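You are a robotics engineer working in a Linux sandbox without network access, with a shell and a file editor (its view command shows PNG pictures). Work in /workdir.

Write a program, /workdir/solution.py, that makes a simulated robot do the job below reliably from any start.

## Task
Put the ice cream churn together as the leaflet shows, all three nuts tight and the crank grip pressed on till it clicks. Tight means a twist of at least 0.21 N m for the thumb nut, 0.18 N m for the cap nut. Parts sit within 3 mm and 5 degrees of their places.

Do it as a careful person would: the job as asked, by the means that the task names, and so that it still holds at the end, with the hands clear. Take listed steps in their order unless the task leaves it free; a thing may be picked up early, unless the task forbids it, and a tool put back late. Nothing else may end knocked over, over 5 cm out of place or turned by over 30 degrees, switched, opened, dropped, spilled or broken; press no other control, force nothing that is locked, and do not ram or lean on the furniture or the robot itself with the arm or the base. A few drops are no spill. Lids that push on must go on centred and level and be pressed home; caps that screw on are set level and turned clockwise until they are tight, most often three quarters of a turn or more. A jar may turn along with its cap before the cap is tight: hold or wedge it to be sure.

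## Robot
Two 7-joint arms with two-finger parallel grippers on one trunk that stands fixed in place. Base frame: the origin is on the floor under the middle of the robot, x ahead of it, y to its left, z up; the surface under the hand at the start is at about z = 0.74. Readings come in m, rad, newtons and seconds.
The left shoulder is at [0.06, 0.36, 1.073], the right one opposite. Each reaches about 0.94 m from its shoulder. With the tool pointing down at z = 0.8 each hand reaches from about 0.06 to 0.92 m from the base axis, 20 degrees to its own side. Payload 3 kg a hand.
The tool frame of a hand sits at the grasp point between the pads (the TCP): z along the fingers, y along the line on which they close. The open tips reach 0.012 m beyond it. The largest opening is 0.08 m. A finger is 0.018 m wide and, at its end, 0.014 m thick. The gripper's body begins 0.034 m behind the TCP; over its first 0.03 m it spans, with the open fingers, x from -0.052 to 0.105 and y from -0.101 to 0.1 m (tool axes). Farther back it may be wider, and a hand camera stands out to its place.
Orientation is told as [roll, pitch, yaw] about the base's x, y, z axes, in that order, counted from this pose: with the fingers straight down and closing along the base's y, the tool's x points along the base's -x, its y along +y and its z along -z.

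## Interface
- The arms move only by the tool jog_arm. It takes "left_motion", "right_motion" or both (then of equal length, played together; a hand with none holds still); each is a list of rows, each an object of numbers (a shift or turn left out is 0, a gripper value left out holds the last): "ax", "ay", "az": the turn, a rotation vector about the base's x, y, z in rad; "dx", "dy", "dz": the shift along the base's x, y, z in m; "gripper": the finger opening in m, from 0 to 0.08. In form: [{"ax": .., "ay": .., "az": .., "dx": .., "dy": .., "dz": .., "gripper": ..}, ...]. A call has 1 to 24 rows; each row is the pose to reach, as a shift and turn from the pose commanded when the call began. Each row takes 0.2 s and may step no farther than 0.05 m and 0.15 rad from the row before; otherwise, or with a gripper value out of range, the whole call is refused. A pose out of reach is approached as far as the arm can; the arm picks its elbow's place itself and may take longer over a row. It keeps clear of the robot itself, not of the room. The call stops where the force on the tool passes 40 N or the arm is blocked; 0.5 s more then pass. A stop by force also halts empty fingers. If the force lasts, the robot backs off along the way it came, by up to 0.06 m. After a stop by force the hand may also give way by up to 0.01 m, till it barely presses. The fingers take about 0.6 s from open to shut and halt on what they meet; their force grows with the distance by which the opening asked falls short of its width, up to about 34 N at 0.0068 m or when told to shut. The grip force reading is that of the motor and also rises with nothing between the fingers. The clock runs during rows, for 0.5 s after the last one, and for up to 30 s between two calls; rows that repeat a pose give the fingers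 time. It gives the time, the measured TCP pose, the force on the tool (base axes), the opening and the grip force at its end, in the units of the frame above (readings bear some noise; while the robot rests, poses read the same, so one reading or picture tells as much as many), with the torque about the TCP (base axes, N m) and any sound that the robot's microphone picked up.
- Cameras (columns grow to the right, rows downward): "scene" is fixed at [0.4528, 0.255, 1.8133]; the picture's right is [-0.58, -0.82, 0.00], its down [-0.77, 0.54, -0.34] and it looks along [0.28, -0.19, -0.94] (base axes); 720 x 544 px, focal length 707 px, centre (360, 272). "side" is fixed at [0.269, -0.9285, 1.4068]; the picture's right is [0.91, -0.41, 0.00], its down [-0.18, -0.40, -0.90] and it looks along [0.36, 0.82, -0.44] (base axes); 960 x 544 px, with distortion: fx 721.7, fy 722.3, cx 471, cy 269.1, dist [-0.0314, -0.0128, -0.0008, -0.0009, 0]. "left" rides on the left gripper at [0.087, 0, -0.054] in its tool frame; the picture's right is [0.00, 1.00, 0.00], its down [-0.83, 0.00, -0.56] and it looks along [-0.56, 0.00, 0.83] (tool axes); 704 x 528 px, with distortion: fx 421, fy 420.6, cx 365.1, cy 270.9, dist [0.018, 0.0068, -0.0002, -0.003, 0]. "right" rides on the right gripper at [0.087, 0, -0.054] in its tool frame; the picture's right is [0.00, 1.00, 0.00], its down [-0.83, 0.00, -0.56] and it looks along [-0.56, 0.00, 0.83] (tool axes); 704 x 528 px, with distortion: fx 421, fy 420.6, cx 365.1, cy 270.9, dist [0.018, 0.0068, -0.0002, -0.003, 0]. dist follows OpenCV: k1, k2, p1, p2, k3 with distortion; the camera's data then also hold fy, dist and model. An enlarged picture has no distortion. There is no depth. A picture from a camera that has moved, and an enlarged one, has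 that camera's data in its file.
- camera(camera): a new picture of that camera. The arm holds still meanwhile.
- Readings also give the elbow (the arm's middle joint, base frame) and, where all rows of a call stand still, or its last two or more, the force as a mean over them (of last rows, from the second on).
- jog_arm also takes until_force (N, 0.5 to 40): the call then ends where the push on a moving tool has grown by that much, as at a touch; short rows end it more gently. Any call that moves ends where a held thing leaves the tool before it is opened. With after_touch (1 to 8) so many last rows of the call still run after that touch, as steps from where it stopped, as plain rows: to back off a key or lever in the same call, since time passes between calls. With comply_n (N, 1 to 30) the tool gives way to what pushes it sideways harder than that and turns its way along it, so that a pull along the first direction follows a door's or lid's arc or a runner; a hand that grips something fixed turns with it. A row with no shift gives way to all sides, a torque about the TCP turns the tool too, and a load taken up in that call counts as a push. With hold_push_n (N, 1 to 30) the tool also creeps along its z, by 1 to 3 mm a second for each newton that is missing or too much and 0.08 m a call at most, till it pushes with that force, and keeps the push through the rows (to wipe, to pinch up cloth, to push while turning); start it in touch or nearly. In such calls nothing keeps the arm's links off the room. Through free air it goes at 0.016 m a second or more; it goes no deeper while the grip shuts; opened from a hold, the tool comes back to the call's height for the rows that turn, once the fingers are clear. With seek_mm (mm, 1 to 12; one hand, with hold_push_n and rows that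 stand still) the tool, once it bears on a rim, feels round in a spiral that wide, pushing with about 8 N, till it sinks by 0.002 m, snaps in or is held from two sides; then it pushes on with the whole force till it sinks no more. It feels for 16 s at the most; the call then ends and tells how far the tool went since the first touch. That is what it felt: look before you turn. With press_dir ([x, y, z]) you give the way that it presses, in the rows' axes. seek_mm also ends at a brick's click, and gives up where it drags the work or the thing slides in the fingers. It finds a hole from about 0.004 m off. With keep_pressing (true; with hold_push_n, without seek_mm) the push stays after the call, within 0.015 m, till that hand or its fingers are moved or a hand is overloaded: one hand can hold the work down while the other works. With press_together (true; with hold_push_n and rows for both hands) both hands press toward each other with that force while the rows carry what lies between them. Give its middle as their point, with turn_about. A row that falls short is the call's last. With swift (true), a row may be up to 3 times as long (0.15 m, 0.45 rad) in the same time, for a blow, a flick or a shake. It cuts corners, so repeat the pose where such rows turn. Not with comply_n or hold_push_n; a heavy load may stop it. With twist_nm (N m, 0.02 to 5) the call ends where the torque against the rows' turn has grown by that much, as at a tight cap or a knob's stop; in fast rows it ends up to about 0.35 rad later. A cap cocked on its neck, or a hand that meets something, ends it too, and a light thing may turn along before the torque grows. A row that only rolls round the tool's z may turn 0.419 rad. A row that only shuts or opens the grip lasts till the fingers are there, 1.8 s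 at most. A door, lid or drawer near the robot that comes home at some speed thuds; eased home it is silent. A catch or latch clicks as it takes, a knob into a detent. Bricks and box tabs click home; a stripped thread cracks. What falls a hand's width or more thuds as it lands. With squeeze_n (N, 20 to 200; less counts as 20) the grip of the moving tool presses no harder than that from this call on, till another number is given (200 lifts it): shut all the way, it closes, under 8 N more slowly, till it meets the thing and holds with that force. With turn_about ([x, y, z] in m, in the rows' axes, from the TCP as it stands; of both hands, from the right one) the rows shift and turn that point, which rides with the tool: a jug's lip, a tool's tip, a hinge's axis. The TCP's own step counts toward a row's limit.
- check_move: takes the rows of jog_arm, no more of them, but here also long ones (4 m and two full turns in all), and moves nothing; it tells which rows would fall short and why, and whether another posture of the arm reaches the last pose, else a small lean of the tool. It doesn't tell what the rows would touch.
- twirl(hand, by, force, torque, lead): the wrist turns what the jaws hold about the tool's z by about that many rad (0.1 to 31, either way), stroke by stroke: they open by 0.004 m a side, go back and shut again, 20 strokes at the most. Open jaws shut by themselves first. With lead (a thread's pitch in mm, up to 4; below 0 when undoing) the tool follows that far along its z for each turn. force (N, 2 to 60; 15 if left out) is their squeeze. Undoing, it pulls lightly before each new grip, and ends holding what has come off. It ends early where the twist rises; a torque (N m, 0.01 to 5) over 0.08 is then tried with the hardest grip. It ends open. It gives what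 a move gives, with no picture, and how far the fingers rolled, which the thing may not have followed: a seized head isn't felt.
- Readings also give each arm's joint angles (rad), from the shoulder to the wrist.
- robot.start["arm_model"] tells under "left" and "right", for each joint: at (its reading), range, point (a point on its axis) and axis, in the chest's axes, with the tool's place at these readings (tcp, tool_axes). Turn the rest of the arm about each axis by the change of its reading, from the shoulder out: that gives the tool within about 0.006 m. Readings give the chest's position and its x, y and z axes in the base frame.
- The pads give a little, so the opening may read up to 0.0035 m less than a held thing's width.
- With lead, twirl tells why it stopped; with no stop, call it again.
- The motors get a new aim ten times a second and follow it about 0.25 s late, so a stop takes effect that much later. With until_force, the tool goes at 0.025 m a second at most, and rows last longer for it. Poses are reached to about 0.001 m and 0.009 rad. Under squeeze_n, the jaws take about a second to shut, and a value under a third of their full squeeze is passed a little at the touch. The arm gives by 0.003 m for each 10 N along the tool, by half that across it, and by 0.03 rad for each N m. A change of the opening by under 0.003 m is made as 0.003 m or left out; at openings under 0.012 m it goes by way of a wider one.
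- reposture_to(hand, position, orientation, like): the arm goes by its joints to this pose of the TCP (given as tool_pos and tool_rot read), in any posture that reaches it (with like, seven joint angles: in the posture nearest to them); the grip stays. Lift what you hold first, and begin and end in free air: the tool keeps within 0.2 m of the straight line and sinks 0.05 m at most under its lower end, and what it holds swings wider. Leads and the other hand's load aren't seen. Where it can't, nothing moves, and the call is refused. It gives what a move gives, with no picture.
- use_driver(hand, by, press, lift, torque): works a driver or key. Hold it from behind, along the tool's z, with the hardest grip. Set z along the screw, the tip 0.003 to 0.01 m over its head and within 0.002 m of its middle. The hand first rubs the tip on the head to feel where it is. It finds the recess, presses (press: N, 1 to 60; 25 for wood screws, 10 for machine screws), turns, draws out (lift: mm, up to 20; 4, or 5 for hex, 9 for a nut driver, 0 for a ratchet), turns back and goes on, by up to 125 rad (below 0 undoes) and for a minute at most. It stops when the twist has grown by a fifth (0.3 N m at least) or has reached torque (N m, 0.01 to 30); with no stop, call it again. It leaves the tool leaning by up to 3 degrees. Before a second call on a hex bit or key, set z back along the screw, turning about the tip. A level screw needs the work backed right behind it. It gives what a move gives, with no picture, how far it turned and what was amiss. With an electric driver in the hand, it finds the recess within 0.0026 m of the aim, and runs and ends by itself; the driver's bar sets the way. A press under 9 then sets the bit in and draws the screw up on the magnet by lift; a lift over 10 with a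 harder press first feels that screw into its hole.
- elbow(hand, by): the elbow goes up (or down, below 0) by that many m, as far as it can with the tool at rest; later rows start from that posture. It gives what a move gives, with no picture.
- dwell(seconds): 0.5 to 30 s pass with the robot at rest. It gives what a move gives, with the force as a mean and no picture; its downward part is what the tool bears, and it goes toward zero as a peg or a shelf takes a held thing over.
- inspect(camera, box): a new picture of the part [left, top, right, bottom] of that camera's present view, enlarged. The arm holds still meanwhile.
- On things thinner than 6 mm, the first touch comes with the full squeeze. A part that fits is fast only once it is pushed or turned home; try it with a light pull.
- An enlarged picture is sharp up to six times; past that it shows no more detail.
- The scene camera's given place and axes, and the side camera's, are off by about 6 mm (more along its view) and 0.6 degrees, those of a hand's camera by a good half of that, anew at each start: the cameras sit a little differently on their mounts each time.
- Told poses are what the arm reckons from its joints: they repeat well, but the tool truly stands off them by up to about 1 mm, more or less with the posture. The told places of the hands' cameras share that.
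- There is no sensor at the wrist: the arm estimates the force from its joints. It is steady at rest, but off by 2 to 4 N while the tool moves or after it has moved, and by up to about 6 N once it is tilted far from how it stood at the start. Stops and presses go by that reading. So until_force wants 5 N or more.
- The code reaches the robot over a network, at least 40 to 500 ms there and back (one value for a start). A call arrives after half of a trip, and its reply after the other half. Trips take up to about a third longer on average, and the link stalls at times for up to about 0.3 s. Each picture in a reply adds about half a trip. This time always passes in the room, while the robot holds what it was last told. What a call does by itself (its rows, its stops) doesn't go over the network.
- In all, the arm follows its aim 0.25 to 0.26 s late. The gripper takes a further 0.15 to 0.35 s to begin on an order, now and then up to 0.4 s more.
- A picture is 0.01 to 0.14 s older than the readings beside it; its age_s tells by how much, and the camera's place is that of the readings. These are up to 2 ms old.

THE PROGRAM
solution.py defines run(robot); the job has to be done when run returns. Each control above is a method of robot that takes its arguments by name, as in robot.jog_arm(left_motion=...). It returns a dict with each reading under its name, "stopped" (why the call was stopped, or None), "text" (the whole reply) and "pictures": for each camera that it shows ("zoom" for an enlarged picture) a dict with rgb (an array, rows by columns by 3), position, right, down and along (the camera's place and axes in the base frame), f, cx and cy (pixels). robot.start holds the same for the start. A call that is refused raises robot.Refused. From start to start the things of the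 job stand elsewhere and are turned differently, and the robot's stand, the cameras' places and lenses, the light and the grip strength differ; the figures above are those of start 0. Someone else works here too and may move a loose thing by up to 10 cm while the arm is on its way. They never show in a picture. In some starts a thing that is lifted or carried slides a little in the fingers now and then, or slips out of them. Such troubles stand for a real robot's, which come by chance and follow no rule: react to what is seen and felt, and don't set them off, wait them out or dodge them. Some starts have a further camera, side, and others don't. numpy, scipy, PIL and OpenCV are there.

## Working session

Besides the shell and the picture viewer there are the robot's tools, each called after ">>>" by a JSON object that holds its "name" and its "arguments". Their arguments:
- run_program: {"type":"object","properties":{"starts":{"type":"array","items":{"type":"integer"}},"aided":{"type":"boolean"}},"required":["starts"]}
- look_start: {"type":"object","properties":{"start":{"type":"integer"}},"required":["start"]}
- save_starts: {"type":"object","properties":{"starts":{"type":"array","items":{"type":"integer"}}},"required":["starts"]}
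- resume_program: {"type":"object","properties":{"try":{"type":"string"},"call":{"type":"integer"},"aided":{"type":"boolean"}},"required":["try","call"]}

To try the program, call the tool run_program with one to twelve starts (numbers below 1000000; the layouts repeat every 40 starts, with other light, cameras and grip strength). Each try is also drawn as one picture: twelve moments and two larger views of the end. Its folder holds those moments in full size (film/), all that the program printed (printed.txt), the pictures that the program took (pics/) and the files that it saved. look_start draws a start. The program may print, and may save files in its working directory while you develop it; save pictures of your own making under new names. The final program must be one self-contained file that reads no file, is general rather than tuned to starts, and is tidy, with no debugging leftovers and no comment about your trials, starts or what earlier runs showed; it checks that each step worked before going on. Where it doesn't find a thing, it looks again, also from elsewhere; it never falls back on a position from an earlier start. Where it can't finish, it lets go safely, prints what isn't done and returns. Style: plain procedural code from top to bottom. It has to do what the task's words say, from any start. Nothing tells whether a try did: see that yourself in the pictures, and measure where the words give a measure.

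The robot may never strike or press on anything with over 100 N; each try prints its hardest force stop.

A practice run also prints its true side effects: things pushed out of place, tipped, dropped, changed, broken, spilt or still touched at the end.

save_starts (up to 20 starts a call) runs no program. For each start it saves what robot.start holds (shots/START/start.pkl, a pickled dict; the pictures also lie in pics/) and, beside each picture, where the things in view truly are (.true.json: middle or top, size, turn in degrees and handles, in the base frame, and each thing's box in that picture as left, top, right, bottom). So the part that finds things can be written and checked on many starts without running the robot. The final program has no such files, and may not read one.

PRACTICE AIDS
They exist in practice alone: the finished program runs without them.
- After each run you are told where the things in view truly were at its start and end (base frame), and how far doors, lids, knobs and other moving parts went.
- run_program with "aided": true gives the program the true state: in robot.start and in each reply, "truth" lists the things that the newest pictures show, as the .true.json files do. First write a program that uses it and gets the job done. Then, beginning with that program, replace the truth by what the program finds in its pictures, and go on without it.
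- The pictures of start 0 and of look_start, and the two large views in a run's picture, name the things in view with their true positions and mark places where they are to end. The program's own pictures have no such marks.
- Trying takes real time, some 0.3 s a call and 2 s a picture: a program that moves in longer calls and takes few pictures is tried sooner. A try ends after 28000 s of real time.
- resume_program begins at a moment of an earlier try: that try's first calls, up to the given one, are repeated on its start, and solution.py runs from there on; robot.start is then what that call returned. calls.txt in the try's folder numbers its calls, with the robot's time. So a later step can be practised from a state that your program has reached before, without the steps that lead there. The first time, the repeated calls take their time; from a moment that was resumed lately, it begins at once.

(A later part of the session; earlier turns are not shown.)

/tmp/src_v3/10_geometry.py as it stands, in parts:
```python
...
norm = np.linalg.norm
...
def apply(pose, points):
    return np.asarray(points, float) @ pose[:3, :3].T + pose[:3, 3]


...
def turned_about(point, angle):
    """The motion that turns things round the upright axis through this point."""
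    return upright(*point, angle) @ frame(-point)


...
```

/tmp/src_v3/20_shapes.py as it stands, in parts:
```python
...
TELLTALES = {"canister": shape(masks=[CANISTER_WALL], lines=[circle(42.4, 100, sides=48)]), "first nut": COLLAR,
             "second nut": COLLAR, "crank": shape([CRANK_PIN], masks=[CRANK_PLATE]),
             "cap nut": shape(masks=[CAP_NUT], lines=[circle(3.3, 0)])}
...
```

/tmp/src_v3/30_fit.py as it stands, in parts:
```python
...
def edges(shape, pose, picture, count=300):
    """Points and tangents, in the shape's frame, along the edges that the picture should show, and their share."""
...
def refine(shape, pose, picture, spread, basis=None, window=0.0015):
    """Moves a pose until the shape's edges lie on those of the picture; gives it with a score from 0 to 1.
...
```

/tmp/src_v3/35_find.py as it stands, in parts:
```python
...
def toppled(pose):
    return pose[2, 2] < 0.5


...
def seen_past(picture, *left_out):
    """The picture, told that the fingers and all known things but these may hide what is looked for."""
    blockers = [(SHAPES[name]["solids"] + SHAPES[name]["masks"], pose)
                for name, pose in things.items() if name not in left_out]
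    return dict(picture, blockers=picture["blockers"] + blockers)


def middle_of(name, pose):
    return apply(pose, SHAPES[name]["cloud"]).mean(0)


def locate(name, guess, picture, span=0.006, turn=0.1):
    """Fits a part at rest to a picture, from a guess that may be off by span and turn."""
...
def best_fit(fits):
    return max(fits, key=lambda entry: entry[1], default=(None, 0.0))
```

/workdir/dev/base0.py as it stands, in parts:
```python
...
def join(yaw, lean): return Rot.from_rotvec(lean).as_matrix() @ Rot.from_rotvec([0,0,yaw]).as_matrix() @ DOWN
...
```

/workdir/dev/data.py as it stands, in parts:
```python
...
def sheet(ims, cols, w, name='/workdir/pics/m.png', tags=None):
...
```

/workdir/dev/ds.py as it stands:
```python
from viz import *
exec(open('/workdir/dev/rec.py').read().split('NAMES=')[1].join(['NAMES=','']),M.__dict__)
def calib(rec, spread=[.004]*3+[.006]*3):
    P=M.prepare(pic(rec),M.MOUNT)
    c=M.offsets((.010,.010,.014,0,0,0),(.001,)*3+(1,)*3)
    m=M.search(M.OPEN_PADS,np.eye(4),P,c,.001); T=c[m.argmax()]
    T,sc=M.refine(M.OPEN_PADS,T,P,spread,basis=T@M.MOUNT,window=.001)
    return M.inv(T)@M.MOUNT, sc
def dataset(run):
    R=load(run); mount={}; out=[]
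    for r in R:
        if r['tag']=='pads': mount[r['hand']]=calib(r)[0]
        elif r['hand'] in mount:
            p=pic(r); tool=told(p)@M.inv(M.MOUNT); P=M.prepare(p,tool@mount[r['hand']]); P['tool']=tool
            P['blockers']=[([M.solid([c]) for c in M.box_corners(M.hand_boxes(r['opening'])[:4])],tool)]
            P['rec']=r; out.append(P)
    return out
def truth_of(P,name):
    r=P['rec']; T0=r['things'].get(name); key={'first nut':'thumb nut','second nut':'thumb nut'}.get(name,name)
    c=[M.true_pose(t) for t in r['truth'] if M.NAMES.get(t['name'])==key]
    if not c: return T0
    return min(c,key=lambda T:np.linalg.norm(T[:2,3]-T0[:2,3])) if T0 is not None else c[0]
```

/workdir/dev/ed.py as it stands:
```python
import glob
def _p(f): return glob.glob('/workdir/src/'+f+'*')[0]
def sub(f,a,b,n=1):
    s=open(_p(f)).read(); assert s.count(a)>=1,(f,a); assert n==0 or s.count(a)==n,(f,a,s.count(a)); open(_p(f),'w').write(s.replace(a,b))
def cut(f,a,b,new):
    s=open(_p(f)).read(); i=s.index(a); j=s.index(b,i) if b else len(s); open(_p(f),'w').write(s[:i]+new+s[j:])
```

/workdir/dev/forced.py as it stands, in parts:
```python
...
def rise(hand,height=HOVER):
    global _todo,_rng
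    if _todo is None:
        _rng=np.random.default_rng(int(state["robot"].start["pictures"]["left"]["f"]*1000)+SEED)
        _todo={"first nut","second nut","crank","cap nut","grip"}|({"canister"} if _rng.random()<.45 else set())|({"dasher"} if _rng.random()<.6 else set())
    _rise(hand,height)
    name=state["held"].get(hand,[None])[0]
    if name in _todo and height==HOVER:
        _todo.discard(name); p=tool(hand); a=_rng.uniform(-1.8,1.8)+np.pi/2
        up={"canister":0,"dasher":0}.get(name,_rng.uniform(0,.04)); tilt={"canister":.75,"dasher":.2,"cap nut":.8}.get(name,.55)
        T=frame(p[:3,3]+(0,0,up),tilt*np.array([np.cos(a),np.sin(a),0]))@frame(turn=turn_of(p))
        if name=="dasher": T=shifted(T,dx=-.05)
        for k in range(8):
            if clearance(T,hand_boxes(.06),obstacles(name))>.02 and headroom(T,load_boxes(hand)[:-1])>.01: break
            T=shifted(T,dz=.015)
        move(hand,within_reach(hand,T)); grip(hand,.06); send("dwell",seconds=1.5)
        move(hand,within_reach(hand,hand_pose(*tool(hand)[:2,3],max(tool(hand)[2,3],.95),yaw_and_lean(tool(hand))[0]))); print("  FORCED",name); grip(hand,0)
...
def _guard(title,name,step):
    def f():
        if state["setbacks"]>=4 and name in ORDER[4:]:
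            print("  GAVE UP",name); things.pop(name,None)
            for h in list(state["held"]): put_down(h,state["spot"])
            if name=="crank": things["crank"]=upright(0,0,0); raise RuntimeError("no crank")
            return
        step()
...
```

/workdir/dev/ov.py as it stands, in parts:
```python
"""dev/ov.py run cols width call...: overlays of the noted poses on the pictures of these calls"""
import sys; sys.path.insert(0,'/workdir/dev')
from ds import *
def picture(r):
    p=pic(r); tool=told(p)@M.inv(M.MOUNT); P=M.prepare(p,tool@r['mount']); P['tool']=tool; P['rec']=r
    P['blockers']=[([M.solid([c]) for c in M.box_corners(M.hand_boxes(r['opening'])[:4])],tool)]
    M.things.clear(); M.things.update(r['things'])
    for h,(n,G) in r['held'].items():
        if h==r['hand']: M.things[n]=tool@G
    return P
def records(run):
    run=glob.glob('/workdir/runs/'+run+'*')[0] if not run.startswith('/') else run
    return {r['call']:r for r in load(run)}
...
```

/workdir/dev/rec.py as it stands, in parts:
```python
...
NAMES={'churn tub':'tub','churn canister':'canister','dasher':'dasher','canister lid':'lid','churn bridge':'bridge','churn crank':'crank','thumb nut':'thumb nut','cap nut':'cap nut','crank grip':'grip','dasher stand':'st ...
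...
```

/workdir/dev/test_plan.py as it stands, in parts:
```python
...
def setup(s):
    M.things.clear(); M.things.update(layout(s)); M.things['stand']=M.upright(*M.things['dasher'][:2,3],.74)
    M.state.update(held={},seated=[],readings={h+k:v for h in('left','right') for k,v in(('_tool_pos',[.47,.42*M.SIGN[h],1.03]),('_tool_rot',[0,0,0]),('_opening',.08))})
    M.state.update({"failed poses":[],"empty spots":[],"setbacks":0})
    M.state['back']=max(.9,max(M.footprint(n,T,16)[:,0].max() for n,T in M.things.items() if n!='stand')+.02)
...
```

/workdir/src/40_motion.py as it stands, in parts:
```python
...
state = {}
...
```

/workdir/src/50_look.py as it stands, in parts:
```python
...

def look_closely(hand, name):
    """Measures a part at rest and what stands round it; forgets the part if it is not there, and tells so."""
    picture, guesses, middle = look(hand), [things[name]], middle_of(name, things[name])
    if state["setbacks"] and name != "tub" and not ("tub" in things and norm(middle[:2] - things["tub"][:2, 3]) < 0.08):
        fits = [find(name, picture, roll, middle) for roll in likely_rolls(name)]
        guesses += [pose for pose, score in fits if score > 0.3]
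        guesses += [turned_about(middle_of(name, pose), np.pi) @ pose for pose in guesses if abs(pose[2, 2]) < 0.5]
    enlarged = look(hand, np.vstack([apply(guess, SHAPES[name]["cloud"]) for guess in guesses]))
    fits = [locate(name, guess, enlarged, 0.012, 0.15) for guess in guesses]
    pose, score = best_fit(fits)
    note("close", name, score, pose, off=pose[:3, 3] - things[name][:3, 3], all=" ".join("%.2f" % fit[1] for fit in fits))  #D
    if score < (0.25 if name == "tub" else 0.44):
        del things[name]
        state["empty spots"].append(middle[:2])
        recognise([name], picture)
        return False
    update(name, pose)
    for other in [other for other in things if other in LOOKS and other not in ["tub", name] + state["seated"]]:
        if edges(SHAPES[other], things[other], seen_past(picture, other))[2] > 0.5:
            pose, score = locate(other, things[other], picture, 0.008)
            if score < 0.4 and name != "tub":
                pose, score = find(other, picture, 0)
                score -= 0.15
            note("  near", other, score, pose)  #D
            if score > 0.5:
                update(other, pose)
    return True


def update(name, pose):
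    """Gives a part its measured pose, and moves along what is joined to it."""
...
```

```bash
cd /workdir; cat > dev/t_ends.py <<'EOF'
import sys; sys.path.insert(0,'/workdir/dev')
from ov import *
M.state.update({"setbacks":1,"empty spots":[]})
ims=[];tags=[]
for run in sorted(glob.glob('/workdir/runs/0[234]*')):
    try: R=records(run)
    except Exception: continue
    for k,r in R.items():
        ns=[a for a,_ in r.get('notes',[]) if a[0] in('close',) and a[1]=='canister' and M.toppled(a[3])]
        if not ns or not r['truth']: continue
        t=[t for t in r['truth'] if M.NAMES.get(t['name'])=='canister']
        if not t: continue
        t=t[0]; P=picture(r); T=ns[0][3]; view=M.seen_past(P,'canister')
        out=[]
        for g in (T,M.turned_about(M.middle_of('canister',T),np.pi)@T):
            pose,score=M.locate('canister',g,P,.012,.15)
            n=len(M.edges(M.TELLTALES['canister'],pose,view)[0])
            tt=M.refine(M.TELLTALES['canister'],pose,view,[0.0003]*3+[0]*3)[1]
            facing=pose[:3,2]@(P['camera'][:3,3]-M.middle_of('canister',pose)); facing/=np.linalg.norm(P['camera'][:3,3]-M.middle_of('canister',pose))
            out.append('dir %4.0f s %.2f n %3d tell %.2f face %5.2f'%(np.degrees(np.arctan2(pose[1,2],pose[0,2])),score,n,tt,facing))
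        print(run[-11:],k,'truth yaw',t['yaw'],t['tilt'],'|',' | '.join(out),flush=True)
        if '043' in run: ims.append(P['rgb'].astype(np.uint8)); tags.append(str(k))
sheet(ims,4,400,tags=tags)
EOF
timeout 550 python3 dev/t_ends.py 2>&1 | tail -60
```

```text
027_start48 21 truth yaw -147.0 90 | dir  122 s 0.83 n 141 tell 0.96 face  0.20 | dir  -57 s 0.52 n   0 tell 0.00 face -0.20
027_start48 27 truth yaw -147.0 90 | dir  122 s 0.82 n 300 tell 0.91 face  0.51 | dir  -58 s 0.62 n   0 tell 0.00 face -0.51
027_start48 42 truth yaw -147.0 90 | dir  122 s 0.84 n 145 tell 0.96 face  0.20 | dir  -58 s 0.51 n   0 tell 0.00 face -0.19
027_start48 48 truth yaw -147.0 90 | dir  122 s 0.79 n 300 tell 0.92 face  0.51 | dir  -58 s 0.57 n   0 tell 0.00 face -0.51
027_start48 51 truth yaw -147.0 90 | dir  122 s 0.81 n 300 tell 0.93 face  0.51 | dir  -57 s 0.59 n   0 tell 0.00 face -0.51
027_start48 64 truth yaw 32.0 90 | dir  122 s 0.82 n 146 tell 0.95 face  0.21 | dir  -58 s 0.53 n   0 tell 0.00 face -0.20
027_start48 70 truth yaw 32.0 90 | dir  122 s 0.73 n 300 tell 0.82 face  0.50 | dir  -59 s 0.57 n   0 tell 0.00 face -0.51
027_start48 85 truth yaw 34.0 90 | dir  124 s 0.82 n 189 tell 0.92 face  0.21 | dir  -56 s 0.54 n   0 tell 0.00 face -0.20
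027_start48 91 truth yaw 34.0 90 | dir  124 s 0.84 n 300 tell 0.87 face  0.51 | dir  -56 s 0.68 n   0 tell 0.00 face -0.51
027_start48 94 truth yaw 34.0 90 | dir  124 s 0.84 n 300 tell 0.88 face  0.50 | dir  -56 s 0.66 n   0 tell 0.00 face -0.50
027_start48 97 truth yaw 34.0 90 | dir  124 s 0.85 n 300 tell 0.88 face  0.50 | dir  -56 s 0.67 n   0 tell 0.00 face -0.50
027_start48 112 truth yaw 34.0 90 | dir  124 s 0.85 n 183 tell 0.95 face  0.21 | dir  -56 s 0.53 n   0 tell 0.00 face -0.21
027_start48 118 truth yaw 34.0 90 | dir  124 s 0.84 n 300 tell 0.87 face  0.51 | dir  -56 s 0.67 n   0 tell 0.00 face -0.51
043_start48 14 truth yaw -147.0 90 | dir  123 s 0.00 n   0 tell 0.00 face -0.81 | dir  -57 s 0.00 n   0 tell 0.00 face  0.81
043_start48 55 truth yaw -164.0 90 | dir  -74 s 0.00 n   0 tell 0.00 face  0.72 | dir  106 s 0.00 n   0 tell 0.00 face -0.74
043_start48 59 truth yaw -164.0 90 | dir  -74 s 0.59 n   0 tell 0.00 face -0.12 | dir  106 s 0.59 n   0 tell 0.00 face  0.12
043_start48 73 truth yaw -172.0 90 | dir  106 s 0.38 n   0 tell 0.00 face -0.57 | dir  -74 s 0.15 n 300 tell 0.15 face  0.56
043_start48 80 truth yaw -172.0 90 | dir   98 s 0.00 n   0 tell 0.00 face -0.77 | dir  -82 s 0.00 n   0 tell 0.00 face  0.74
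043_start48 116 truth yaw -157.0 90 | dir  105 s 0.17 n   0 tell 0.00 face -0.10 | dir  -75 s 0.17 n   0 tell 0.00 face  0.10
043_start48 134 truth yaw -174.0 90 | dir   96 s 0.00 n   0 tell 0.00 face -0.74 | dir  -84 s 0.00 n   0 tell 0.00 face  0.71
043_start48 138 truth yaw -174.0 90 | dir   96 s 0.64 n   0 tell 0.00 face  0.05 | dir  -84 s 0.64 n   0 tell 0.00 face -0.05
043_start48 141 truth yaw -174.0 90 | dir   96 s 0.93 n 300 tell 0.89 face  0.46 | dir  -84 s 0.78 n   0 tell 0.00 face -0.46
```

```bash
cd /workdir/dev; python3 - <<'EOF'
from ed import *
sub('50','''    fits = [locate(name, guess, enlarged, 0.012, 0.15) for guess in guesses]
    pose, score = best_fit(fits)
''','''    fits = [locate(name, guess, enlarged, 0.012, 0.15) for guess in guesses]
    pose, score = best_fit([(pose, score - 0.15 * (name == "canister" and mouth_missed(pose))) for pose, score in fits])
''',1)
sub('50','''def look_closely(hand, name):''','''def mouth_missed(pose):
    """Whether the fingers have failed at that end of the lying canister which this pose takes for its mouth."""
    return toppled(pose) and any(norm(apply(pose, (0, 0, 0.09)) - failed[:3, 3]) < 0.06 for failed in state["failed poses"])


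def look_closely(hand, name):''',1)
EOF
cd ..; dev/mk
```

```text
1861 solution.py
```

>>> {"name": "run_program", "arguments": {"starts": [42,52,53,54,55,56,57,58,59,60,61,62], "aided": true}}

```text
start 42: the program ran to its end; ended at 1288 s after 435 calls; force stops 0; side effects: none; picture: runs/044_start42/film.png
truly, at the start (base frame, m): churn tub middle [0.763, 0.146, 0.821], turned -92.0 degrees; churn canister middle [0.612, 0.369, 0.79], turned -80.0 degrees; dasher middle [0.754, 0.318, 0.82], turned -98.0 degrees; canister lid middle [0.755, 0.498, 0.753], turned -105.0 degrees; churn bridge middle [0.716, -0.014, 0.746], turned -1.0 degrees; churn crank middle [0.818, -0.101, 0.758], turned -96.0 degrees; thumb nut middle [0.578, -0.064, 0.747], turned -103.0 degrees; thumb nut middle [0.687, -0.139, 0.747], turned -87.0 degrees; cap nut middle [0.754, -0.108, 0.75], turned -101.0 degrees; crank grip middle [0.814, -0.204, 0.763], turned -95.0 degrees
truly, at the end (base frame, m): churn tub middle [0.76, 0.148, 0.821], turned -92.0 degrees; churn canister middle [0.76, 0.148, 0.804], turned -158.0 degrees; dasher middle [0.76, 0.148, 0.834], turned -96.0 degrees; canister lid middle [0.76, 0.148, 0.859], turned -171.0 degrees; churn bridge middle [0.76, 0.148, 0.882], turned -92.0 degrees; churn crank middle [0.733, 0.149, 0.908], turned 177.0 degrees; thumb nut middle [0.756, 0.052, 0.895], turned -127.0 degrees; thumb nut middle [0.763, 0.244, 0.895], turned -153.0 degrees; cap nut middle [0.759, 0.147, 0.911], turned -104.0 degrees; crank grip middle [0.704, 0.15, 0.923], turned 177.0 degrees; dasher stand middle [0.754, 0.318, 0.751], turned -98.0 degrees; jar lid middle [0.676, -0.705, 0.76], turned -90.0 degrees
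.6 t0.0]  ERR(-0.9 -1.2 -0.9) -0.4
434 t1284 turn 0.0953 
The churn is put together.
                                                                                                                                                                                                                                                                                                                                                                                                                                                                                                                                                                                                                                                                                                                                                                                                                                                                                                                                                                                                                                                                                                                                                                                                                                                
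END 9 seated

start 52: the program ran to its end; ended at 2175 s after 712 calls; force stops 0; side effects: none; picture: runs/044_start52/film.png
truly, at the start (base frame, m): churn tub middle [0.735, 0.16, 0.821], turned -87.0 degrees; churn canister middle [0.624, 0.347, 0.79], turned -103.0 degrees; dasher middle [0.776, 0.338, 0.82], turned -102.0 degrees; canister lid middle [0.754, 0.47, 0.753], turned -69.0 degrees; churn bridge middle [0.678, -0.05, 0.746], turned -1.0 degrees; churn crank middle [0.799, -0.174, 0.758], turned -93.0 degrees; thumb nut middle [0.607, -0.107, 0.747], turned -92.0 degrees; thumb nut middle [0.636, -0.196, 0.747], turned -74.0 degrees; cap nut middle [0.711, -0.116, 0.75], turned -96.0 degrees; crank grip middle [0.7, -0.185, 0.763], turned -114.0 degrees; dasher stand middle [0.776, 0.338, 0.751], turned -102.0 degrees
truly, at the end (base frame, m): churn tub middle [0.735, 0.154, 0.821], turned -90.0 degrees; churn canister middle [0.736, 0.154, 0.804], turned -179.0 degrees; dasher middle [0.736, 0.154, 0.834], turned -97.0 degrees; canister lid middle [0.736, 0.154, 0.859], turned -131.0 degrees; churn bridge middle [0.736, 0.154, 0.882], turned -90.0 degrees; churn crank middle [0.709, 0.155, 0.908], turned 179.0 degrees; thumb nut middle [0.734, 0.058, 0.895], turned 180.0 degrees; thumb nut middle [0.736, 0.25, 0.895], turned -91.0 degrees; cap nut middle [0.735, 0.154, 0.911], turned -105.0 degrees; crank grip middle [0.68, 0.155, 0.923], turned -93.0 degrees; dasher stand middle [0.776, 0.338, 0.751], turned -102.0 degrees; jar lid middle [0.676, -0.705, 0.76], turned -90.0 degrees
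79.0 t0.0]  ERR(0.5 0.0 -0.9) -0.0
711 t2170 turn 0.0126 
The churn is put together.
                                                                                                                                                                                                                                                                                                                                                                                                                                                                                                                                                                                                                                                                                                                                                                                                                                                                                                                                                                                                                                                                                                                                                                                                                                                
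END 9 seated

start 53: the program ran to its end; ended at 1372 s after 516 calls; force stops 0; side effects: none; picture: runs/044_start53/film.png
truly, at the start (base frame, m): churn tub middle [0.732, 0.153, 0.821], turned -92.0 degrees; churn canister middle [0.634, 0.351, 0.79], turned -103.0 degrees; dasher middle [0.764, 0.351, 0.82], turned -103.0 degrees; canister lid middle [0.735, 0.509, 0.753], turned -100.0 degrees; churn bridge middle [0.753, -0.002, 0.746], turned 1.0 degrees; churn crank middle [0.784, -0.176, 0.758], turned -86.0 degrees; thumb nut middle [0.631, -0.07, 0.747], turned -71.0 degrees; thumb nut middle [0.576, -0.055, 0.747], turned -57.0 degrees; cap nut middle [0.73, -0.064, 0.75], turned -91.0 degrees; crank grip middle [0.84, -0.154, 0.763], turned -69.0 degrees; dasher stand middle [0.764, 0.351, 0.751], turned -103.0 degrees
truly, at the end (base frame, m): churn tub middle [0.764, 0.174, 0.821], turned -86.0 degrees; churn canister middle [0.765, 0.173, 0.804], turned -177.0 degrees; dasher middle [0.764, 0.173, 0.834], turned -86.0 degrees; canister lid middle [0.765, 0.173, 0.859], turned -160.0 degrees; churn bridge middle [0.764, 0.174, 0.882], turned -86.0 degrees; churn crank middle [0.737, 0.171, 0.908], turned -175.0 degrees; thumb nut middle [0.77, 0.078, 0.895], turned -102.0 degrees; thumb nut middle [0.758, 0.269, 0.895], turned -45.0 degrees; cap nut middle [0.763, 0.173, 0.911], turned -151.0 degrees; crank grip middle [0.708, 0.169, 0.923], turned -83.0 degrees; dasher stand middle [0.764, 0.351, 0.751], turned -103.0 degrees; jar lid middle [0.676, -0.705, 0.76], turned -90.0 degrees
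75.4 t0.0]  ERR(-0.1 0.3 -0.9) -0.4
515 t1369 turn -0.48 
The churn is put together.
                                                                                                                                                                                                                                                                                                                                                                                                                                                                                                                                                                                                                                                                                                                                                                                                                                                                                                                                                                                                                                                                                                                                                                                                                                                
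END 9 seated

start 54: the program ran to its end; ended at 1371 s after 494 calls; force stops 0; side effects: none; picture: runs/044_start54/film.png
truly, at the start (base frame, m): churn tub middle [0.749, 0.157, 0.821], turned -85.0 degrees; churn canister middle [0.673, 0.349, 0.79], turned -77.0 degrees; dasher middle [0.848, 0.374, 0.82], turned -95.0 degrees; canister lid middle [0.808, 0.501, 0.753], turned -114.0 degrees; churn bridge middle [0.738, -0.026, 0.746], turned -13.0 degrees; churn crank middle [0.795, -0.185, 0.758], turned -78.0 degrees; thumb nut middle [0.596, -0.123, 0.747], turned -82.0 degrees; thumb nut middle [0.688, -0.146, 0.747], turned -97.0 degrees; cap nut middle [0.763, -0.106, 0.75], turned -83.0 degrees; crank grip middle [0.609, -0.18, 0.763], turned -126.0 degrees
truly, at the end (base frame, m): churn tub middle [0.771, 0.177, 0.821], turned -81.0 degrees; churn canister middle [0.772, 0.177, 0.804], turned 8.0 degrees; dasher middle [0.772, 0.177, 0.834], turned -84.0 degrees; canister lid middle [0.772, 0.177, 0.859], turned 178.0 degrees; churn bridge middle [0.772, 0.178, 0.882], turned -81.0 degrees; churn crank middle [0.745, 0.173, 0.908], turned -171.0 degrees; thumb nut middle [0.787, 0.082, 0.895], turned -118.0 degrees; thumb nut middle [0.756, 0.272, 0.895], turned -38.0 degrees; cap nut middle [0.771, 0.177, 0.911], turned -138.0 degrees; crank grip middle [0.716, 0.169, 0.923], turned 155.0 degrees; jar lid middle [0.676, -0.705, 0.76], turned -90.0 degrees
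1.3 t0.0]  ERR(0.6 0.0 -0.5) -0.3
493 t1368 turn -0.0428 
The churn is put together.
                                                                                                                                                                                                                                                                                                                                                                                                                                                                                                                                                                                                                                                                                                                                                                                                                                                                                                                                                                                                                                                                                                                                                                                                                                                
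END 9 seated

start 55: the program ran to its end; ended at 1611 s after 739 calls; force stops 0; side effects: none; picture: runs/044_start55/film.png
truly, at the start (base frame, m): churn tub middle [0.71, 0.166, 0.821], turned -87.0 degrees; churn canister middle [0.675, 0.349, 0.79], turned -83.0 degrees; dasher middle [0.84, 0.364, 0.82], turned -91.0 degrees; canister lid middle [0.668, 0.509, 0.753], turned -56.0 degrees; churn bridge middle [0.678, -0.008, 0.746], turned -10.0 degrees; churn crank middle [0.811, -0.124, 0.758], turned -62.0 degrees; thumb nut middle [0.585, -0.11, 0.747], turned -116.0 degrees; thumb nut middle [0.61, -0.181, 0.747], turned -82.0 degrees; cap nut middle [0.686, -0.119, 0.75], turned -117.0 degrees; crank grip middle [0.699, -0.219, 0.763], turned -81.0 degrees
truly, at the end (base frame, m): churn tub middle [0.729, 0.204, 0.821], turned -77.0 degrees; churn canister middle [0.729, 0.204, 0.804], turned -70.0 degrees; dasher middle [0.729, 0.205, 0.834], turned 179.0 degrees; canister lid middle [0.729, 0.204, 0.859], turned -119.0 degrees; churn bridge middle [0.729, 0.205, 0.882], turned -77.0 degrees; churn crank middle [0.726, 0.231, 0.908], turned 96.0 degrees; thumb nut middle [0.75, 0.11, 0.895], turned 164.0 degrees; thumb nut middle [0.708, 0.297, 0.895], turned -156.0 degrees; cap nut middle [0.729, 0.206, 0.911], turned 141.0 degrees; crank grip middle [0.699, -0.219, 0.763], turned -81.0 degrees; jar lid middle [0.676, -0.705, 0.76], turned -90.0 degrees
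 on the shaft
Not done: tighten the cap nut; press on the grip; set the crank square
                                                                                                                                                                                                                                                                                                                                                                                                                                                                                                                                                                                                                                                                                                                                                                                                                                                                                                                                                                                                                                                                                                                                                                                                                                                
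END 7 seated

start 56: the program ran to its end; ended at 1441 s after 484 calls; force stops 0; side effects: none; picture: runs/044_start56/film.png
truly, at the start (base frame, m): churn tub middle [0.772, 0.144, 0.821], turned -81.0 degrees; churn canister middle [0.679, 0.331, 0.79], turned -98.0 degrees; dasher middle [0.796, 0.335, 0.82], turned -80.0 degrees; canister lid middle [0.774, 0.513, 0.753], turned -122.0 degrees; churn bridge middle [0.706, -0.023, 0.746], turned 0.0 degrees; churn crank middle [0.909, -0.122, 0.758], turned -95.0 degrees; thumb nut middle [0.617, -0.076, 0.747], turned -71.0 degrees; thumb nut middle [0.697, -0.226, 0.747], turned -93.0 degrees; cap nut middle [0.807, -0.111, 0.75], turned -59.0 degrees; crank grip middle [0.726, -0.146, 0.763], turned -88.0 degrees
truly, at the end (base frame, m): churn tub middle [0.76, 0.14, 0.821], turned -81.0 degrees; churn canister middle [0.76, 0.139, 0.804], turned -105.0 degrees; dasher middle [0.759, 0.139, 0.834], turned -88.0 degrees; canister lid middle [0.76, 0.139, 0.86], turned 173.0 degrees; churn bridge middle [0.76, 0.139, 0.882], turned -81.0 degrees; churn crank middle [0.733, 0.135, 0.908], turned -171.0 degrees; thumb nut middle [0.774, 0.045, 0.895], turned -75.0 degrees; thumb nut middle [0.745, 0.235, 0.895], turned -159.0 degrees; cap nut middle [0.758, 0.139, 0.911], turned -113.0 degrees; crank grip middle [0.704, 0.13, 0.923], turned -165.0 degrees; dasher stand middle [0.796, 0.335, 0.751], turned -80.0 degrees; jar lid middle [0.676, -0.705, 0.76], turned -90.0 degrees
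71.4 t0.0]  ERR(-0.2 -0.5 -0.8) -0.4
483 t1437 turn 0.29 
The churn is put together.
                                                                                                                                                                                                                                                                                                                                                                                                                                                                                                                                                                                                                                                                                                                                                                                                                                                                                                                                                                                                                                                                                                                                                                                                                                                
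END 9 seated

start 57: the program ran to its end; ended at 1440 s after 455 calls; force stops 0; side effects: none; picture: runs/044_start57/film.png
truly, at the start (base frame, m): churn tub middle [0.751, 0.142, 0.821], turned -90.0 degrees; churn canister middle [0.62, 0.321, 0.79], turned -104.0 degrees; dasher middle [0.781, 0.341, 0.82], turned -109.0 degrees; canister lid middle [0.698, 0.481, 0.753], turned -101.0 degrees; churn bridge middle [0.721, -0.022, 0.746], turned 8.0 degrees; churn crank middle [0.796, -0.162, 0.758], turned -76.0 degrees; thumb nut middle [0.643, -0.097, 0.747], turned -102.0 degrees; thumb nut middle [0.618, -0.198, 0.747], turned -107.0 degrees; cap nut middle [0.719, -0.122, 0.75], turned -68.0 degrees; crank grip middle [0.741, -0.23, 0.763], turned -113.0 degrees
truly, at the end (base frame, m): churn tub middle [0.751, 0.139, 0.821], turned -91.0 degrees; churn canister middle [0.752, 0.139, 0.804], turned -178.0 degrees; dasher middle [0.751, 0.139, 0.834], turned -90.0 degrees; canister lid middle [0.752, 0.139, 0.859], turned -161.0 degrees; churn bridge middle [0.752, 0.14, 0.882], turned 89.0 degrees; churn crank middle [0.724, 0.14, 0.908], turned -180.0 degrees; thumb nut middle [0.75, 0.043, 0.895], turned -121.0 degrees; thumb nut middle [0.752, 0.235, 0.895], turned -109.0 degrees; cap nut middle [0.75, 0.139, 0.911], turned 86.0 degrees; crank grip middle [0.695, 0.14, 0.923], turned 161.0 degrees; dasher stand middle [0.781, 0.341, 0.751], turned -109.0 degrees; jar lid middle [0.676, -0.705, 0.76], turned -90.0 degrees
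180.0 t0.0]  ERR(0.8 0.8 -0.9) -0.0
454 t1436 turn -0.25 
The churn is put together.
                                                                                                                                                                                                                                                                                                                                                                                                                                                                                                                                                                                                                                                                                                                                                                                                                                                                                                                                                                                                                                                                                                                                                                                                                                                
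END 9 seated

start 58: the program ran to its end; ended at 1632 s after 586 calls; force stops 0; side effects: none; picture: runs/044_start58/film.png
truly, at the start (base frame, m): churn tub middle [0.757, 0.14, 0.821], turned -83.0 degrees; churn canister middle [0.608, 0.367, 0.79], turned -78.0 degrees; dasher middle [0.787, 0.353, 0.82], turned -72.0 degrees; canister lid middle [0.706, 0.516, 0.753], turned -116.0 degrees; churn bridge middle [0.697, -0.021, 0.746], turned -6.0 degrees; churn crank middle [0.88, -0.141, 0.758], turned -110.0 degrees; thumb nut middle [0.677, -0.095, 0.747], turned -94.0 degrees; thumb nut middle [0.599, -0.125, 0.747], turned -88.0 degrees; cap nut middle [0.733, -0.119, 0.75], turned -113.0 degrees; crank grip middle [0.784, -0.1, 0.763], turned -87.0 degrees; dasher stand middle [0.787, 0.353, 0.751], turned -72.0 degrees
truly, at the end (base frame, m): churn tub middle [0.759, 0.138, 0.821], turned -84.0 degrees; churn canister middle [0.76, 0.138, 0.804], turned -120.0 degrees; dasher middle [0.759, 0.138, 0.834], turned -87.0 degrees; canister lid middle [0.76, 0.138, 0.86], turned -166.0 degrees; churn bridge middle [0.759, 0.138, 0.882], turned -84.0 degrees; churn crank middle [0.732, 0.136, 0.908], turned -175.0 degrees; thumb nut middle [0.749, 0.233, 0.895], turned -154.0 degrees; thumb nut middle [0.769, 0.042, 0.895], turned -175.0 degrees; cap nut middle [0.758, 0.138, 0.911], turned 161.0 degrees; crank grip middle [0.703, 0.133, 0.923], turned -103.0 degrees; dasher stand middle [0.787, 0.353, 0.751], turned -72.0 degrees; jar lid middle [0.676, -0.705, 0.76], turned -90.0 degrees
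-174.9 t0.0]  ERR(1.9 -0.1 -1.9) 0.1
585 t1628 turn 0.25 
The churn is put together.
                                                                                                                                                                                                                                                                                                                                                                                                                                                                                                                                                                                                                                                                                                                                                                                                                                                                                                                                                                                                                                                                                                                                                                                                                                                
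END 9 seated

start 59: the program ran to its end; ended at 1169 s after 394 calls; force stops 0; side effects: none; picture: runs/044_start59/film.png
truly, at the start (base frame, m): churn tub middle [0.748, 0.15, 0.821], turned -72.0 degrees; churn canister middle [0.678, 0.351, 0.79], turned -73.0 degrees; dasher middle [0.833, 0.35, 0.82], turned -85.0 degrees; canister lid middle [0.673, 0.509, 0.753], turned -73.0 degrees; churn bridge middle [0.684, -0.026, 0.746], turned -6.0 degrees; churn crank middle [0.864, -0.059, 0.758], turned -112.0 degrees; thumb nut middle [0.612, -0.1, 0.747], turned -84.0 degrees; thumb nut middle [0.635, -0.17, 0.747], turned -80.0 degrees; cap nut middle [0.661, -0.112, 0.75], turned -55.0 degrees; crank grip middle [0.739, -0.205, 0.763], turned -121.0 degrees; dasher stand middle [0.833, 0.35, 0.751], turned -85.0 degrees
truly, at the end (base frame, m): churn tub middle [0.746, 0.147, 0.821], turned -72.0 degrees; churn canister middle [0.747, 0.147, 0.804], turned -175.0 degrees; dasher middle [0.746, 0.147, 0.834], turned -73.0 degrees; canister lid middle [0.747, 0.147, 0.859], turned -129.0 degrees; churn bridge middle [0.746, 0.147, 0.882], turned -72.0 degrees; churn crank middle [0.72, 0.14, 0.908], turned -163.0 degrees; thumb nut middle [0.775, 0.056, 0.895], turned -120.0 degrees; thumb nut middle [0.717, 0.239, 0.895], turned -152.0 degrees; cap nut middle [0.745, 0.147, 0.911], turned -66.0 degrees; crank grip middle [0.692, 0.131, 0.923], turned 175.0 degrees; jar lid middle [0.676, -0.705, 0.76], turned -90.0 degrees
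.8 t0.0]  ERR(-0.6 -0.0 -0.8) 0.2
393 t1165 turn -0.0684 
The churn is put together.
                                                                                                                                                                                                                                                                                                                                                                                                                                                                                                                                                                                                                                                                                                                                                                                                                                                                                                                                                                                                                                                                                                                                                                                                                                                
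END 9 seated

start 60: the program ran to its end; ended at 1377 s after 483 calls; force stops 0; side effects: none; picture: runs/044_start60/film.png
truly, at the start (base frame, m): churn tub middle [0.738, 0.134, 0.821], turned -79.0 degrees; churn canister middle [0.636, 0.331, 0.79], turned -100.0 degrees; dasher middle [0.88, 0.335, 0.82], turned -95.0 degrees; canister lid middle [0.825, 0.462, 0.753], turned -121.0 degrees; churn bridge middle [0.78, -0.041, 0.746], turned -1.0 degrees; churn crank middle [0.885, -0.125, 0.758], turned -97.0 degrees; thumb nut middle [0.569, -0.07, 0.747], turned -94.0 degrees; thumb nut middle [0.676, -0.208, 0.747], turned -113.0 degrees; cap nut middle [0.646, -0.113, 0.75], turned -75.0 degrees; crank grip middle [0.714, -0.15, 0.763], turned -116.0 degrees
truly, at the end (base frame, m): churn tub middle [0.697, 0.138, 0.821], turned -84.0 degrees; churn canister middle [0.698, 0.137, 0.804], turned 146.0 degrees; dasher middle [0.698, 0.137, 0.834], turned -85.0 degrees; canister lid middle [0.698, 0.137, 0.859], turned -129.0 degrees; churn bridge middle [0.698, 0.137, 0.882], turned 97.0 degrees; churn crank middle [0.672, 0.134, 0.908], turned -173.0 degrees; thumb nut middle [0.708, 0.042, 0.895], turned -119.0 degrees; thumb nut middle [0.687, 0.233, 0.895], turned -104.0 degrees; cap nut middle [0.698, 0.137, 0.911], turned -142.0 degrees; crank grip middle [0.643, 0.131, 0.924], turned 165.0 degrees; jar lid middle [0.676, -0.705, 0.76], turned -90.0 degrees
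172.9 t0.0]  ERR(-0.9 1.1 -0.0) 0.1
482 t1374 turn -0.32 
The churn is put together.
                                                                                                                                                                                                                                                                                                                                                                                                                                                                                                                                                                                                                                                                                                                                                                                                                                                                                                                                                                                                                                                                                                                                                                                                                                                
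END 9 seated

start 61: the program ran to its end; ended at 1874 s after 547 calls; force stops 0; side effects: none; picture: runs/044_start61/film.png
truly, at the start (base frame, m): churn tub middle [0.785, 0.146, 0.821], turned -78.0 degrees; churn canister middle [0.606, 0.312, 0.79], turned -82.0 degrees; dasher middle [0.854, 0.357, 0.82], turned -87.0 degrees; canister lid middle [0.707, 0.509, 0.753], turned -80.0 degrees; churn bridge middle [0.749, -0.028, 0.746], turned 10.0 degrees; churn crank middle [0.858, -0.126, 0.758], turned -128.0 degrees; thumb nut middle [0.592, -0.064, 0.747], turned -66.0 degrees; thumb nut middle [0.671, -0.105, 0.747], turned -104.0 degrees; cap nut middle [0.781, -0.129, 0.75], turned -69.0 degrees; crank grip middle [0.691, -0.189, 0.763], turned -74.0 degrees; dasher stand middle [0.854, 0.357, 0.751], turned -87.0 degrees
truly, at the end (base frame, m): churn tub middle [0.76, 0.153, 0.821], turned -86.0 degrees; churn canister middle [0.761, 0.153, 0.804], turned -169.0 degrees; dasher middle [0.76, 0.153, 0.834], turned -90.0 degrees; canister lid middle [0.761, 0.153, 0.859], turned -134.0 degrees; churn bridge middle [0.761, 0.153, 0.882], turned -86.0 degrees; churn crank middle [0.734, 0.151, 0.908], turned -175.0 degrees; thumb nut middle [0.753, 0.249, 0.895], turned -44.0 degrees; thumb nut middle [0.767, 0.058, 0.895], turned -115.0 degrees; cap nut middle [0.76, 0.153, 0.911], turned -97.0 degrees; crank grip middle [0.705, 0.149, 0.923], turned -150.0 degrees; jar lid middle [0.676, -0.705, 0.76], turned -90.0 degrees
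-175.4 t0.0]  ERR(0.3 0.2 -0.7) -0.4
546 t1870 turn 0.13 
The churn is put together.
                                                                                                                                                                                                                                                                                                                                                                                                                                                                                                                                                                                                                                                                                                                                                                                                                                                                                                                                                                                                                                                                                                                                                                                                                                                
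END 9 seated

start 62: the program ran to its end; ended at 1339 s after 467 calls; force stops 0; side effects: none; picture: runs/044_start62/film.png
truly, at the start (base frame, m): churn tub middle [0.727, 0.141, 0.821], turned -72.0 degrees; churn canister middle [0.613, 0.351, 0.79], turned -71.0 degrees; dasher middle [0.788, 0.364, 0.82], turned -89.0 degrees; canister lid middle [0.766, 0.472, 0.753], turned -86.0 degrees; churn bridge middle [0.732, -0.025, 0.746], turned -1.0 degrees; churn crank middle [0.913, -0.126, 0.758], turned -122.0 degrees; thumb nut middle [0.652, -0.092, 0.747], turned -116.0 degrees; thumb nut middle [0.603, -0.183, 0.747], turned -117.0 degrees; cap nut middle [0.705, -0.112, 0.75], turned -92.0 degrees; crank grip middle [0.716, -0.216, 0.763], turned -55.0 degrees; dasher stand middle [0.788, 0.364, 0.751], turned -89.0 degrees
truly, at the end (base frame, m): churn tub middle [0.743, 0.175, 0.821], turned -65.0 degrees; churn canister middle [0.744, 0.175, 0.804], turned -169.0 degrees; dasher middle [0.744, 0.175, 0.834], turned -68.0 degrees; canister lid middle [0.744, 0.175, 0.859], turned -154.0 degrees; churn bridge middle [0.744, 0.175, 0.882], turned -65.0 degrees; churn crank middle [0.719, 0.164, 0.908], turned -156.0 degrees; thumb nut middle [0.784, 0.088, 0.895], turned -172.0 degrees; thumb nut middle [0.702, 0.262, 0.895], turned -154.0 degrees; cap nut middle [0.743, 0.174, 0.911], turned -137.0 degrees; crank grip middle [0.692, 0.152, 0.923], turned -115.0 degrees; dasher stand middle [0.788, 0.364, 0.751], turned -89.0 degrees; jar lid middle [0.676, -0.705, 0.76], turned -90.0 degrees
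y-155.7 t0.0]  ERR(0.6 0.6 -1.0) 0.3
466 t1335 turn 0.11 
The churn is put together.
                                                                                                                                                                                                                                                                                                                                                                                                                                                                                                                                                                                                                                                                                                                                                                                                                                                                                                                                                                                                                                                                                                                                                                                                                                                
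END 9 seated
```

```bash
cd /workdir; for s in 42 52 53 54 55 56 57 58 59 60 61 62; do echo "--- $s"; grep -E 'Setback|EVENT|stop\]|Traceback' runs/044_start$s/printed.txt | cut -c1-200; done
```

```text
--- 42
  [stop] 162 the twist at the wrist rose to the torque asked for
  [stop] 216 the twist at the wrist rose to the torque asked for
  [stop] 327 the twist at the wrist rose to the torque asked for
  [stop] 346 the twist at the wrist rose to the torque asked for
--- 52
  [stop] 133 stopped in row 3 (left hand): the held thing left the tool; the commanded pose is now the measured one
Setback while trying to lay on the bridge: the bridge slipped out of the fingers
  EVENT the bridge slipped out of the fingers left [665.9 -49.9 877.4 y178.5 t0.3] right [470.7 -419.9 1030.6 y-179.8 t0.3] tub [736.5 160.0 740.0 y-86.9 t0.0]
  EVENT truth bridge [0.678, -0.049, 0.746] yaw 0.0 tilt 0 [0.74, 0.752]
  [stop] 190 the twist at the wrist rose to the torque asked for
  [stop] 213 stopped in row 5 (right hand): the held thing left the tool; the commanded pose is now the measured one
Setback while trying to tighten the second thumb nut: the second nut slipped out of the fingers
  EVENT the second nut slipped out of the fingers left [470.5 419.6 1030.3 y179.9 t0.1] right [635.9 -195.3 805.7 y-164.0 t8.9] tub [736.0 160.0 740.0 y-87.5 t0.0]
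  EVENT truth second nut [0.739, 0.064, 0.895] yaw -178.0 tilt 0 [0.888, 0.903]
  EVENT truth second nut [0.637, -0.195, 0.747] yaw -71.0 tilt 0 [0.74, 0.755]
  [stop] 271 the twist at the wrist rose to the torque asked for
  [stop] 314 stopped in row 6 (left hand): the held thing left the tool; the commanded pose is now the measured one
Setback while trying to put on the crank: the crank slipped out of the fingers
  EVENT the crank slipped out of the fingers left [662.0 -100.9 965.3 y-34.7 t0.2] right [470.6 -419.8 1030.0 y-180.0 t0.3] tub [735.0 160.0 740.0 y-87.7 t0.0]
  EVENT truth crank [0.659, -0.11, 0.759] yaw 159.0 tilt 0 [0.74, 0.777]
  [stop] 405 stopped in row 6 (left hand): the held thing left the tool; the commanded pose is now the measured one
Setback while trying to tighten the cap nut: the cap nut slipped out of the fingers
  EVENT the cap nut slipped out of the fingers left [680.3 -99.7 948.5 y133.6 t0.1] right [470.4 -419.9 1030.3 y-179.9 t0.1] tub [734.8 160.1 740.0 y-87.9 t0.0]
  EVENT truth cap nut [0.697, -0.094, 0.75] yaw -43.0 tilt 180 [0.74, 0.761]
  [stop] 500 the twist at the wrist rose to the torque asked for
  [stop] 520 the twist at the wrist rose to the torque asked for
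  [stop] 528 the twist at the wrist rose to the torque asked for
  [stop] 536 the twist at the wrist rose to the torque asked for
  [stop] 543 the twist at the wrist rose to the torque asked for
  [stop] 558 the twist at the wrist rose to the torque asked for
  [stop] 624 stopped in row 4 (left hand): the held thing left the tool; the commanded pose is now the measured one
Setback while trying to press on the grip: the grip slipped out of the fingers
  EVENT the grip slipped out of the fingers left [640.0 -140.4 915.9 y-179.8 t0.2] right [470.2 -419.5 1030.9 y-180.0 t0.5] tub [735.6 154.1 740.0 y-91.0 t0.0]
  EVENT truth grip [0.627, -0.182, 0.752] yaw -6.0 tilt 87 [0.733, 0.771]
--- 53
Setback while trying to press on the lid: the lid does not go home
Setback while trying to press on the lid: the lid does not go home
Setback while trying to lay on the bridge: the bridge does not sit in its place
  [stop] 236 the twist at the wrist rose to the torque asked for
  [stop] 270 the twist at the wrist rose to the torque asked for
  [stop] 395 the twist at the wrist rose to the torque asked for
  [stop] 415 the twist at the wrist rose to the torque asked for
--- 54
  [stop] 160 the twist at the wrist rose to the torque asked for
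  [stop] 195 the twist at the wrist rose to the torque asked for
  [stop] 283 the twist at the wrist rose to the torque asked for
  [stop] 394 the twist at the wrist rose to the torque asked for
  [stop] 420 the twist at the wrist rose to the torque asked for
--- 55
  [stop] 138 stopped in row 4 (left hand): the held thing left the tool; the commanded pose is now the measured one
Setback while trying to lay on the bridge: the bridge slipped out of the fingers
  EVENT the bridge slipped out of the fingers left [627.7 0.2 795.9 y169.8 t0.3] right [469.6 -419.8 1030.7 y180.0 t0.0] tub [731.2 181.1 740.0 y-82.0 t0.0]
  EVENT truth bridge [0.677, -0.008, 0.746] yaw -10.0 tilt 0 [0.74, 0.752]
  [stop] 204 the twist at the wrist rose to the torque asked for
  [stop] 237 the twist at the wrist rose to the torque asked for
  [stop] 244 the twist at the wrist rose to the torque asked for
  [stop] 368 the twist at the wrist rose to the torque asked for
  [stop] 393 the grip shut on nothing
  [stop] 424 the jaws are shut, and hold nothing
  [stop] 460 the jaws are shut, and hold nothing
  [stop] 495 the jaws are shut, and hold nothing
  [stop] 531 the jaws are shut, and hold nothing
  [stop] 566 the jaws are shut, and hold nothing
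  [stop] 601 the jaws are shut, and hold nothing
  [stop] 636 the jaws are shut, and hold nothing
  [stop] 671 the jaws are shut, and hold nothing
Setback while trying to tighten the cap nut: the cap nut does not come tight
Setback while trying to tighten the cap nut: the crank is not to be seen on the shaft
Setback while trying to tighten the cap nut: the crank is not to be seen on the shaft
Setback while trying to tighten the cap nut: the crank is not to be seen on the shaft
Setback while trying to tighten the cap nut: the crank is not to be seen on the shaft
Setback while trying to tighten the cap nut: the crank is not to be seen on the shaft
--- 56
  [stop] 182 the twist at the wrist rose to the torque asked for
  [stop] 231 the twist at the wrist rose to the torque asked for
  [stop] 340 the twist at the wrist rose to the torque asked for
  [stop] 384 the twist at the wrist rose to the torque asked for
--- 57
  [stop] 157 the twist at the wrist rose to the torque asked for
  [stop] 214 the twist at the wrist rose to the torque asked for
  [stop] 329 the twist at the wrist rose to the torque asked for
  [stop] 338 the twist at the wrist rose to the torque asked for
  [stop] 355 the twist at the wrist rose to the torque asked for
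--- 58
Setback while trying to seat the canister: the canister does not sit in its place
Setback while trying to seat the canister: neither hand can get at the canister
  [stop] 152 stopped in row 5 (left hand): the held thing left the tool; the commanded pose is now the measured one
Setback while trying to press on the lid: the lid slipped out of the fingers
  EVENT the lid slipped out of the fingers left [706.4 516.1 940.6 y150.1 t0.2] right [471.0 -419.9 1029.8 y180.0 t0.0] tub [760.9 140.5 740.0 y-83.2 t0.0]
  EVENT truth lid [0.707, 0.516, 0.753] yaw -110.0 tilt 0 [0.74, 0.765]
  [stop] 262 the twist at the wrist rose to the torque asked for
  [stop] 298 the twist at the wrist rose to the torque asked for
  [stop] 396 the twist at the wrist rose to the torque asked for
  [stop] 403 the twist at the wrist rose to the torque asked for
  [stop] 425 the twist at the wrist rose to the torque asked for
Setback while trying to tighten the cap nut: the cap nut does not sit in its place
Setback while trying to tighten the cap nut: neither hand can get at the cap nut
  [stop] 476 the twist at the wrist rose to the torque asked for
  [stop] 496 the twist at the wrist rose to the torque asked for
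--- 59
  [stop] 158 the twist at the wrist rose to the torque asked for
  [stop] 191 the twist at the wrist rose to the torque asked for
  [stop] 280 the twist at the wrist rose to the torque asked for
  [stop] 301 the twist at the wrist rose to the torque asked for
--- 60
  [stop] 190 the twist at the wrist rose to the torque asked for
  [stop] 246 the twist at the wrist rose to the torque asked for
  [stop] 342 the twist at the wrist rose to the torque asked for
  [stop] 353 the twist at the wrist rose to the torque asked for
  [stop] 365 the twist at the wrist rose to the torque asked for
  [stop] 390 the twist at the wrist rose to the torque asked for
--- 61
  [stop] 191 the twist at the wrist rose to the torque asked for
  [stop] 257 the twist at the wrist rose to the torque asked for
  [stop] 292 the twist at the wrist rose to the torque asked for
  [stop] 416 it turns too hard, or the strokes slip, at about 0.27 N m
  [stop] 448 the twist at the wrist rose to the torque asked for
--- 62
  [stop] 185 the twist at the wrist rose to the torque asked for
  [stop] 235 the twist at the wrist rose to the torque asked for
  [stop] 351 the twist at the wrist rose to the torque asked for
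  [stop] 370 the twist at the wrist rose to the torque asked for
```

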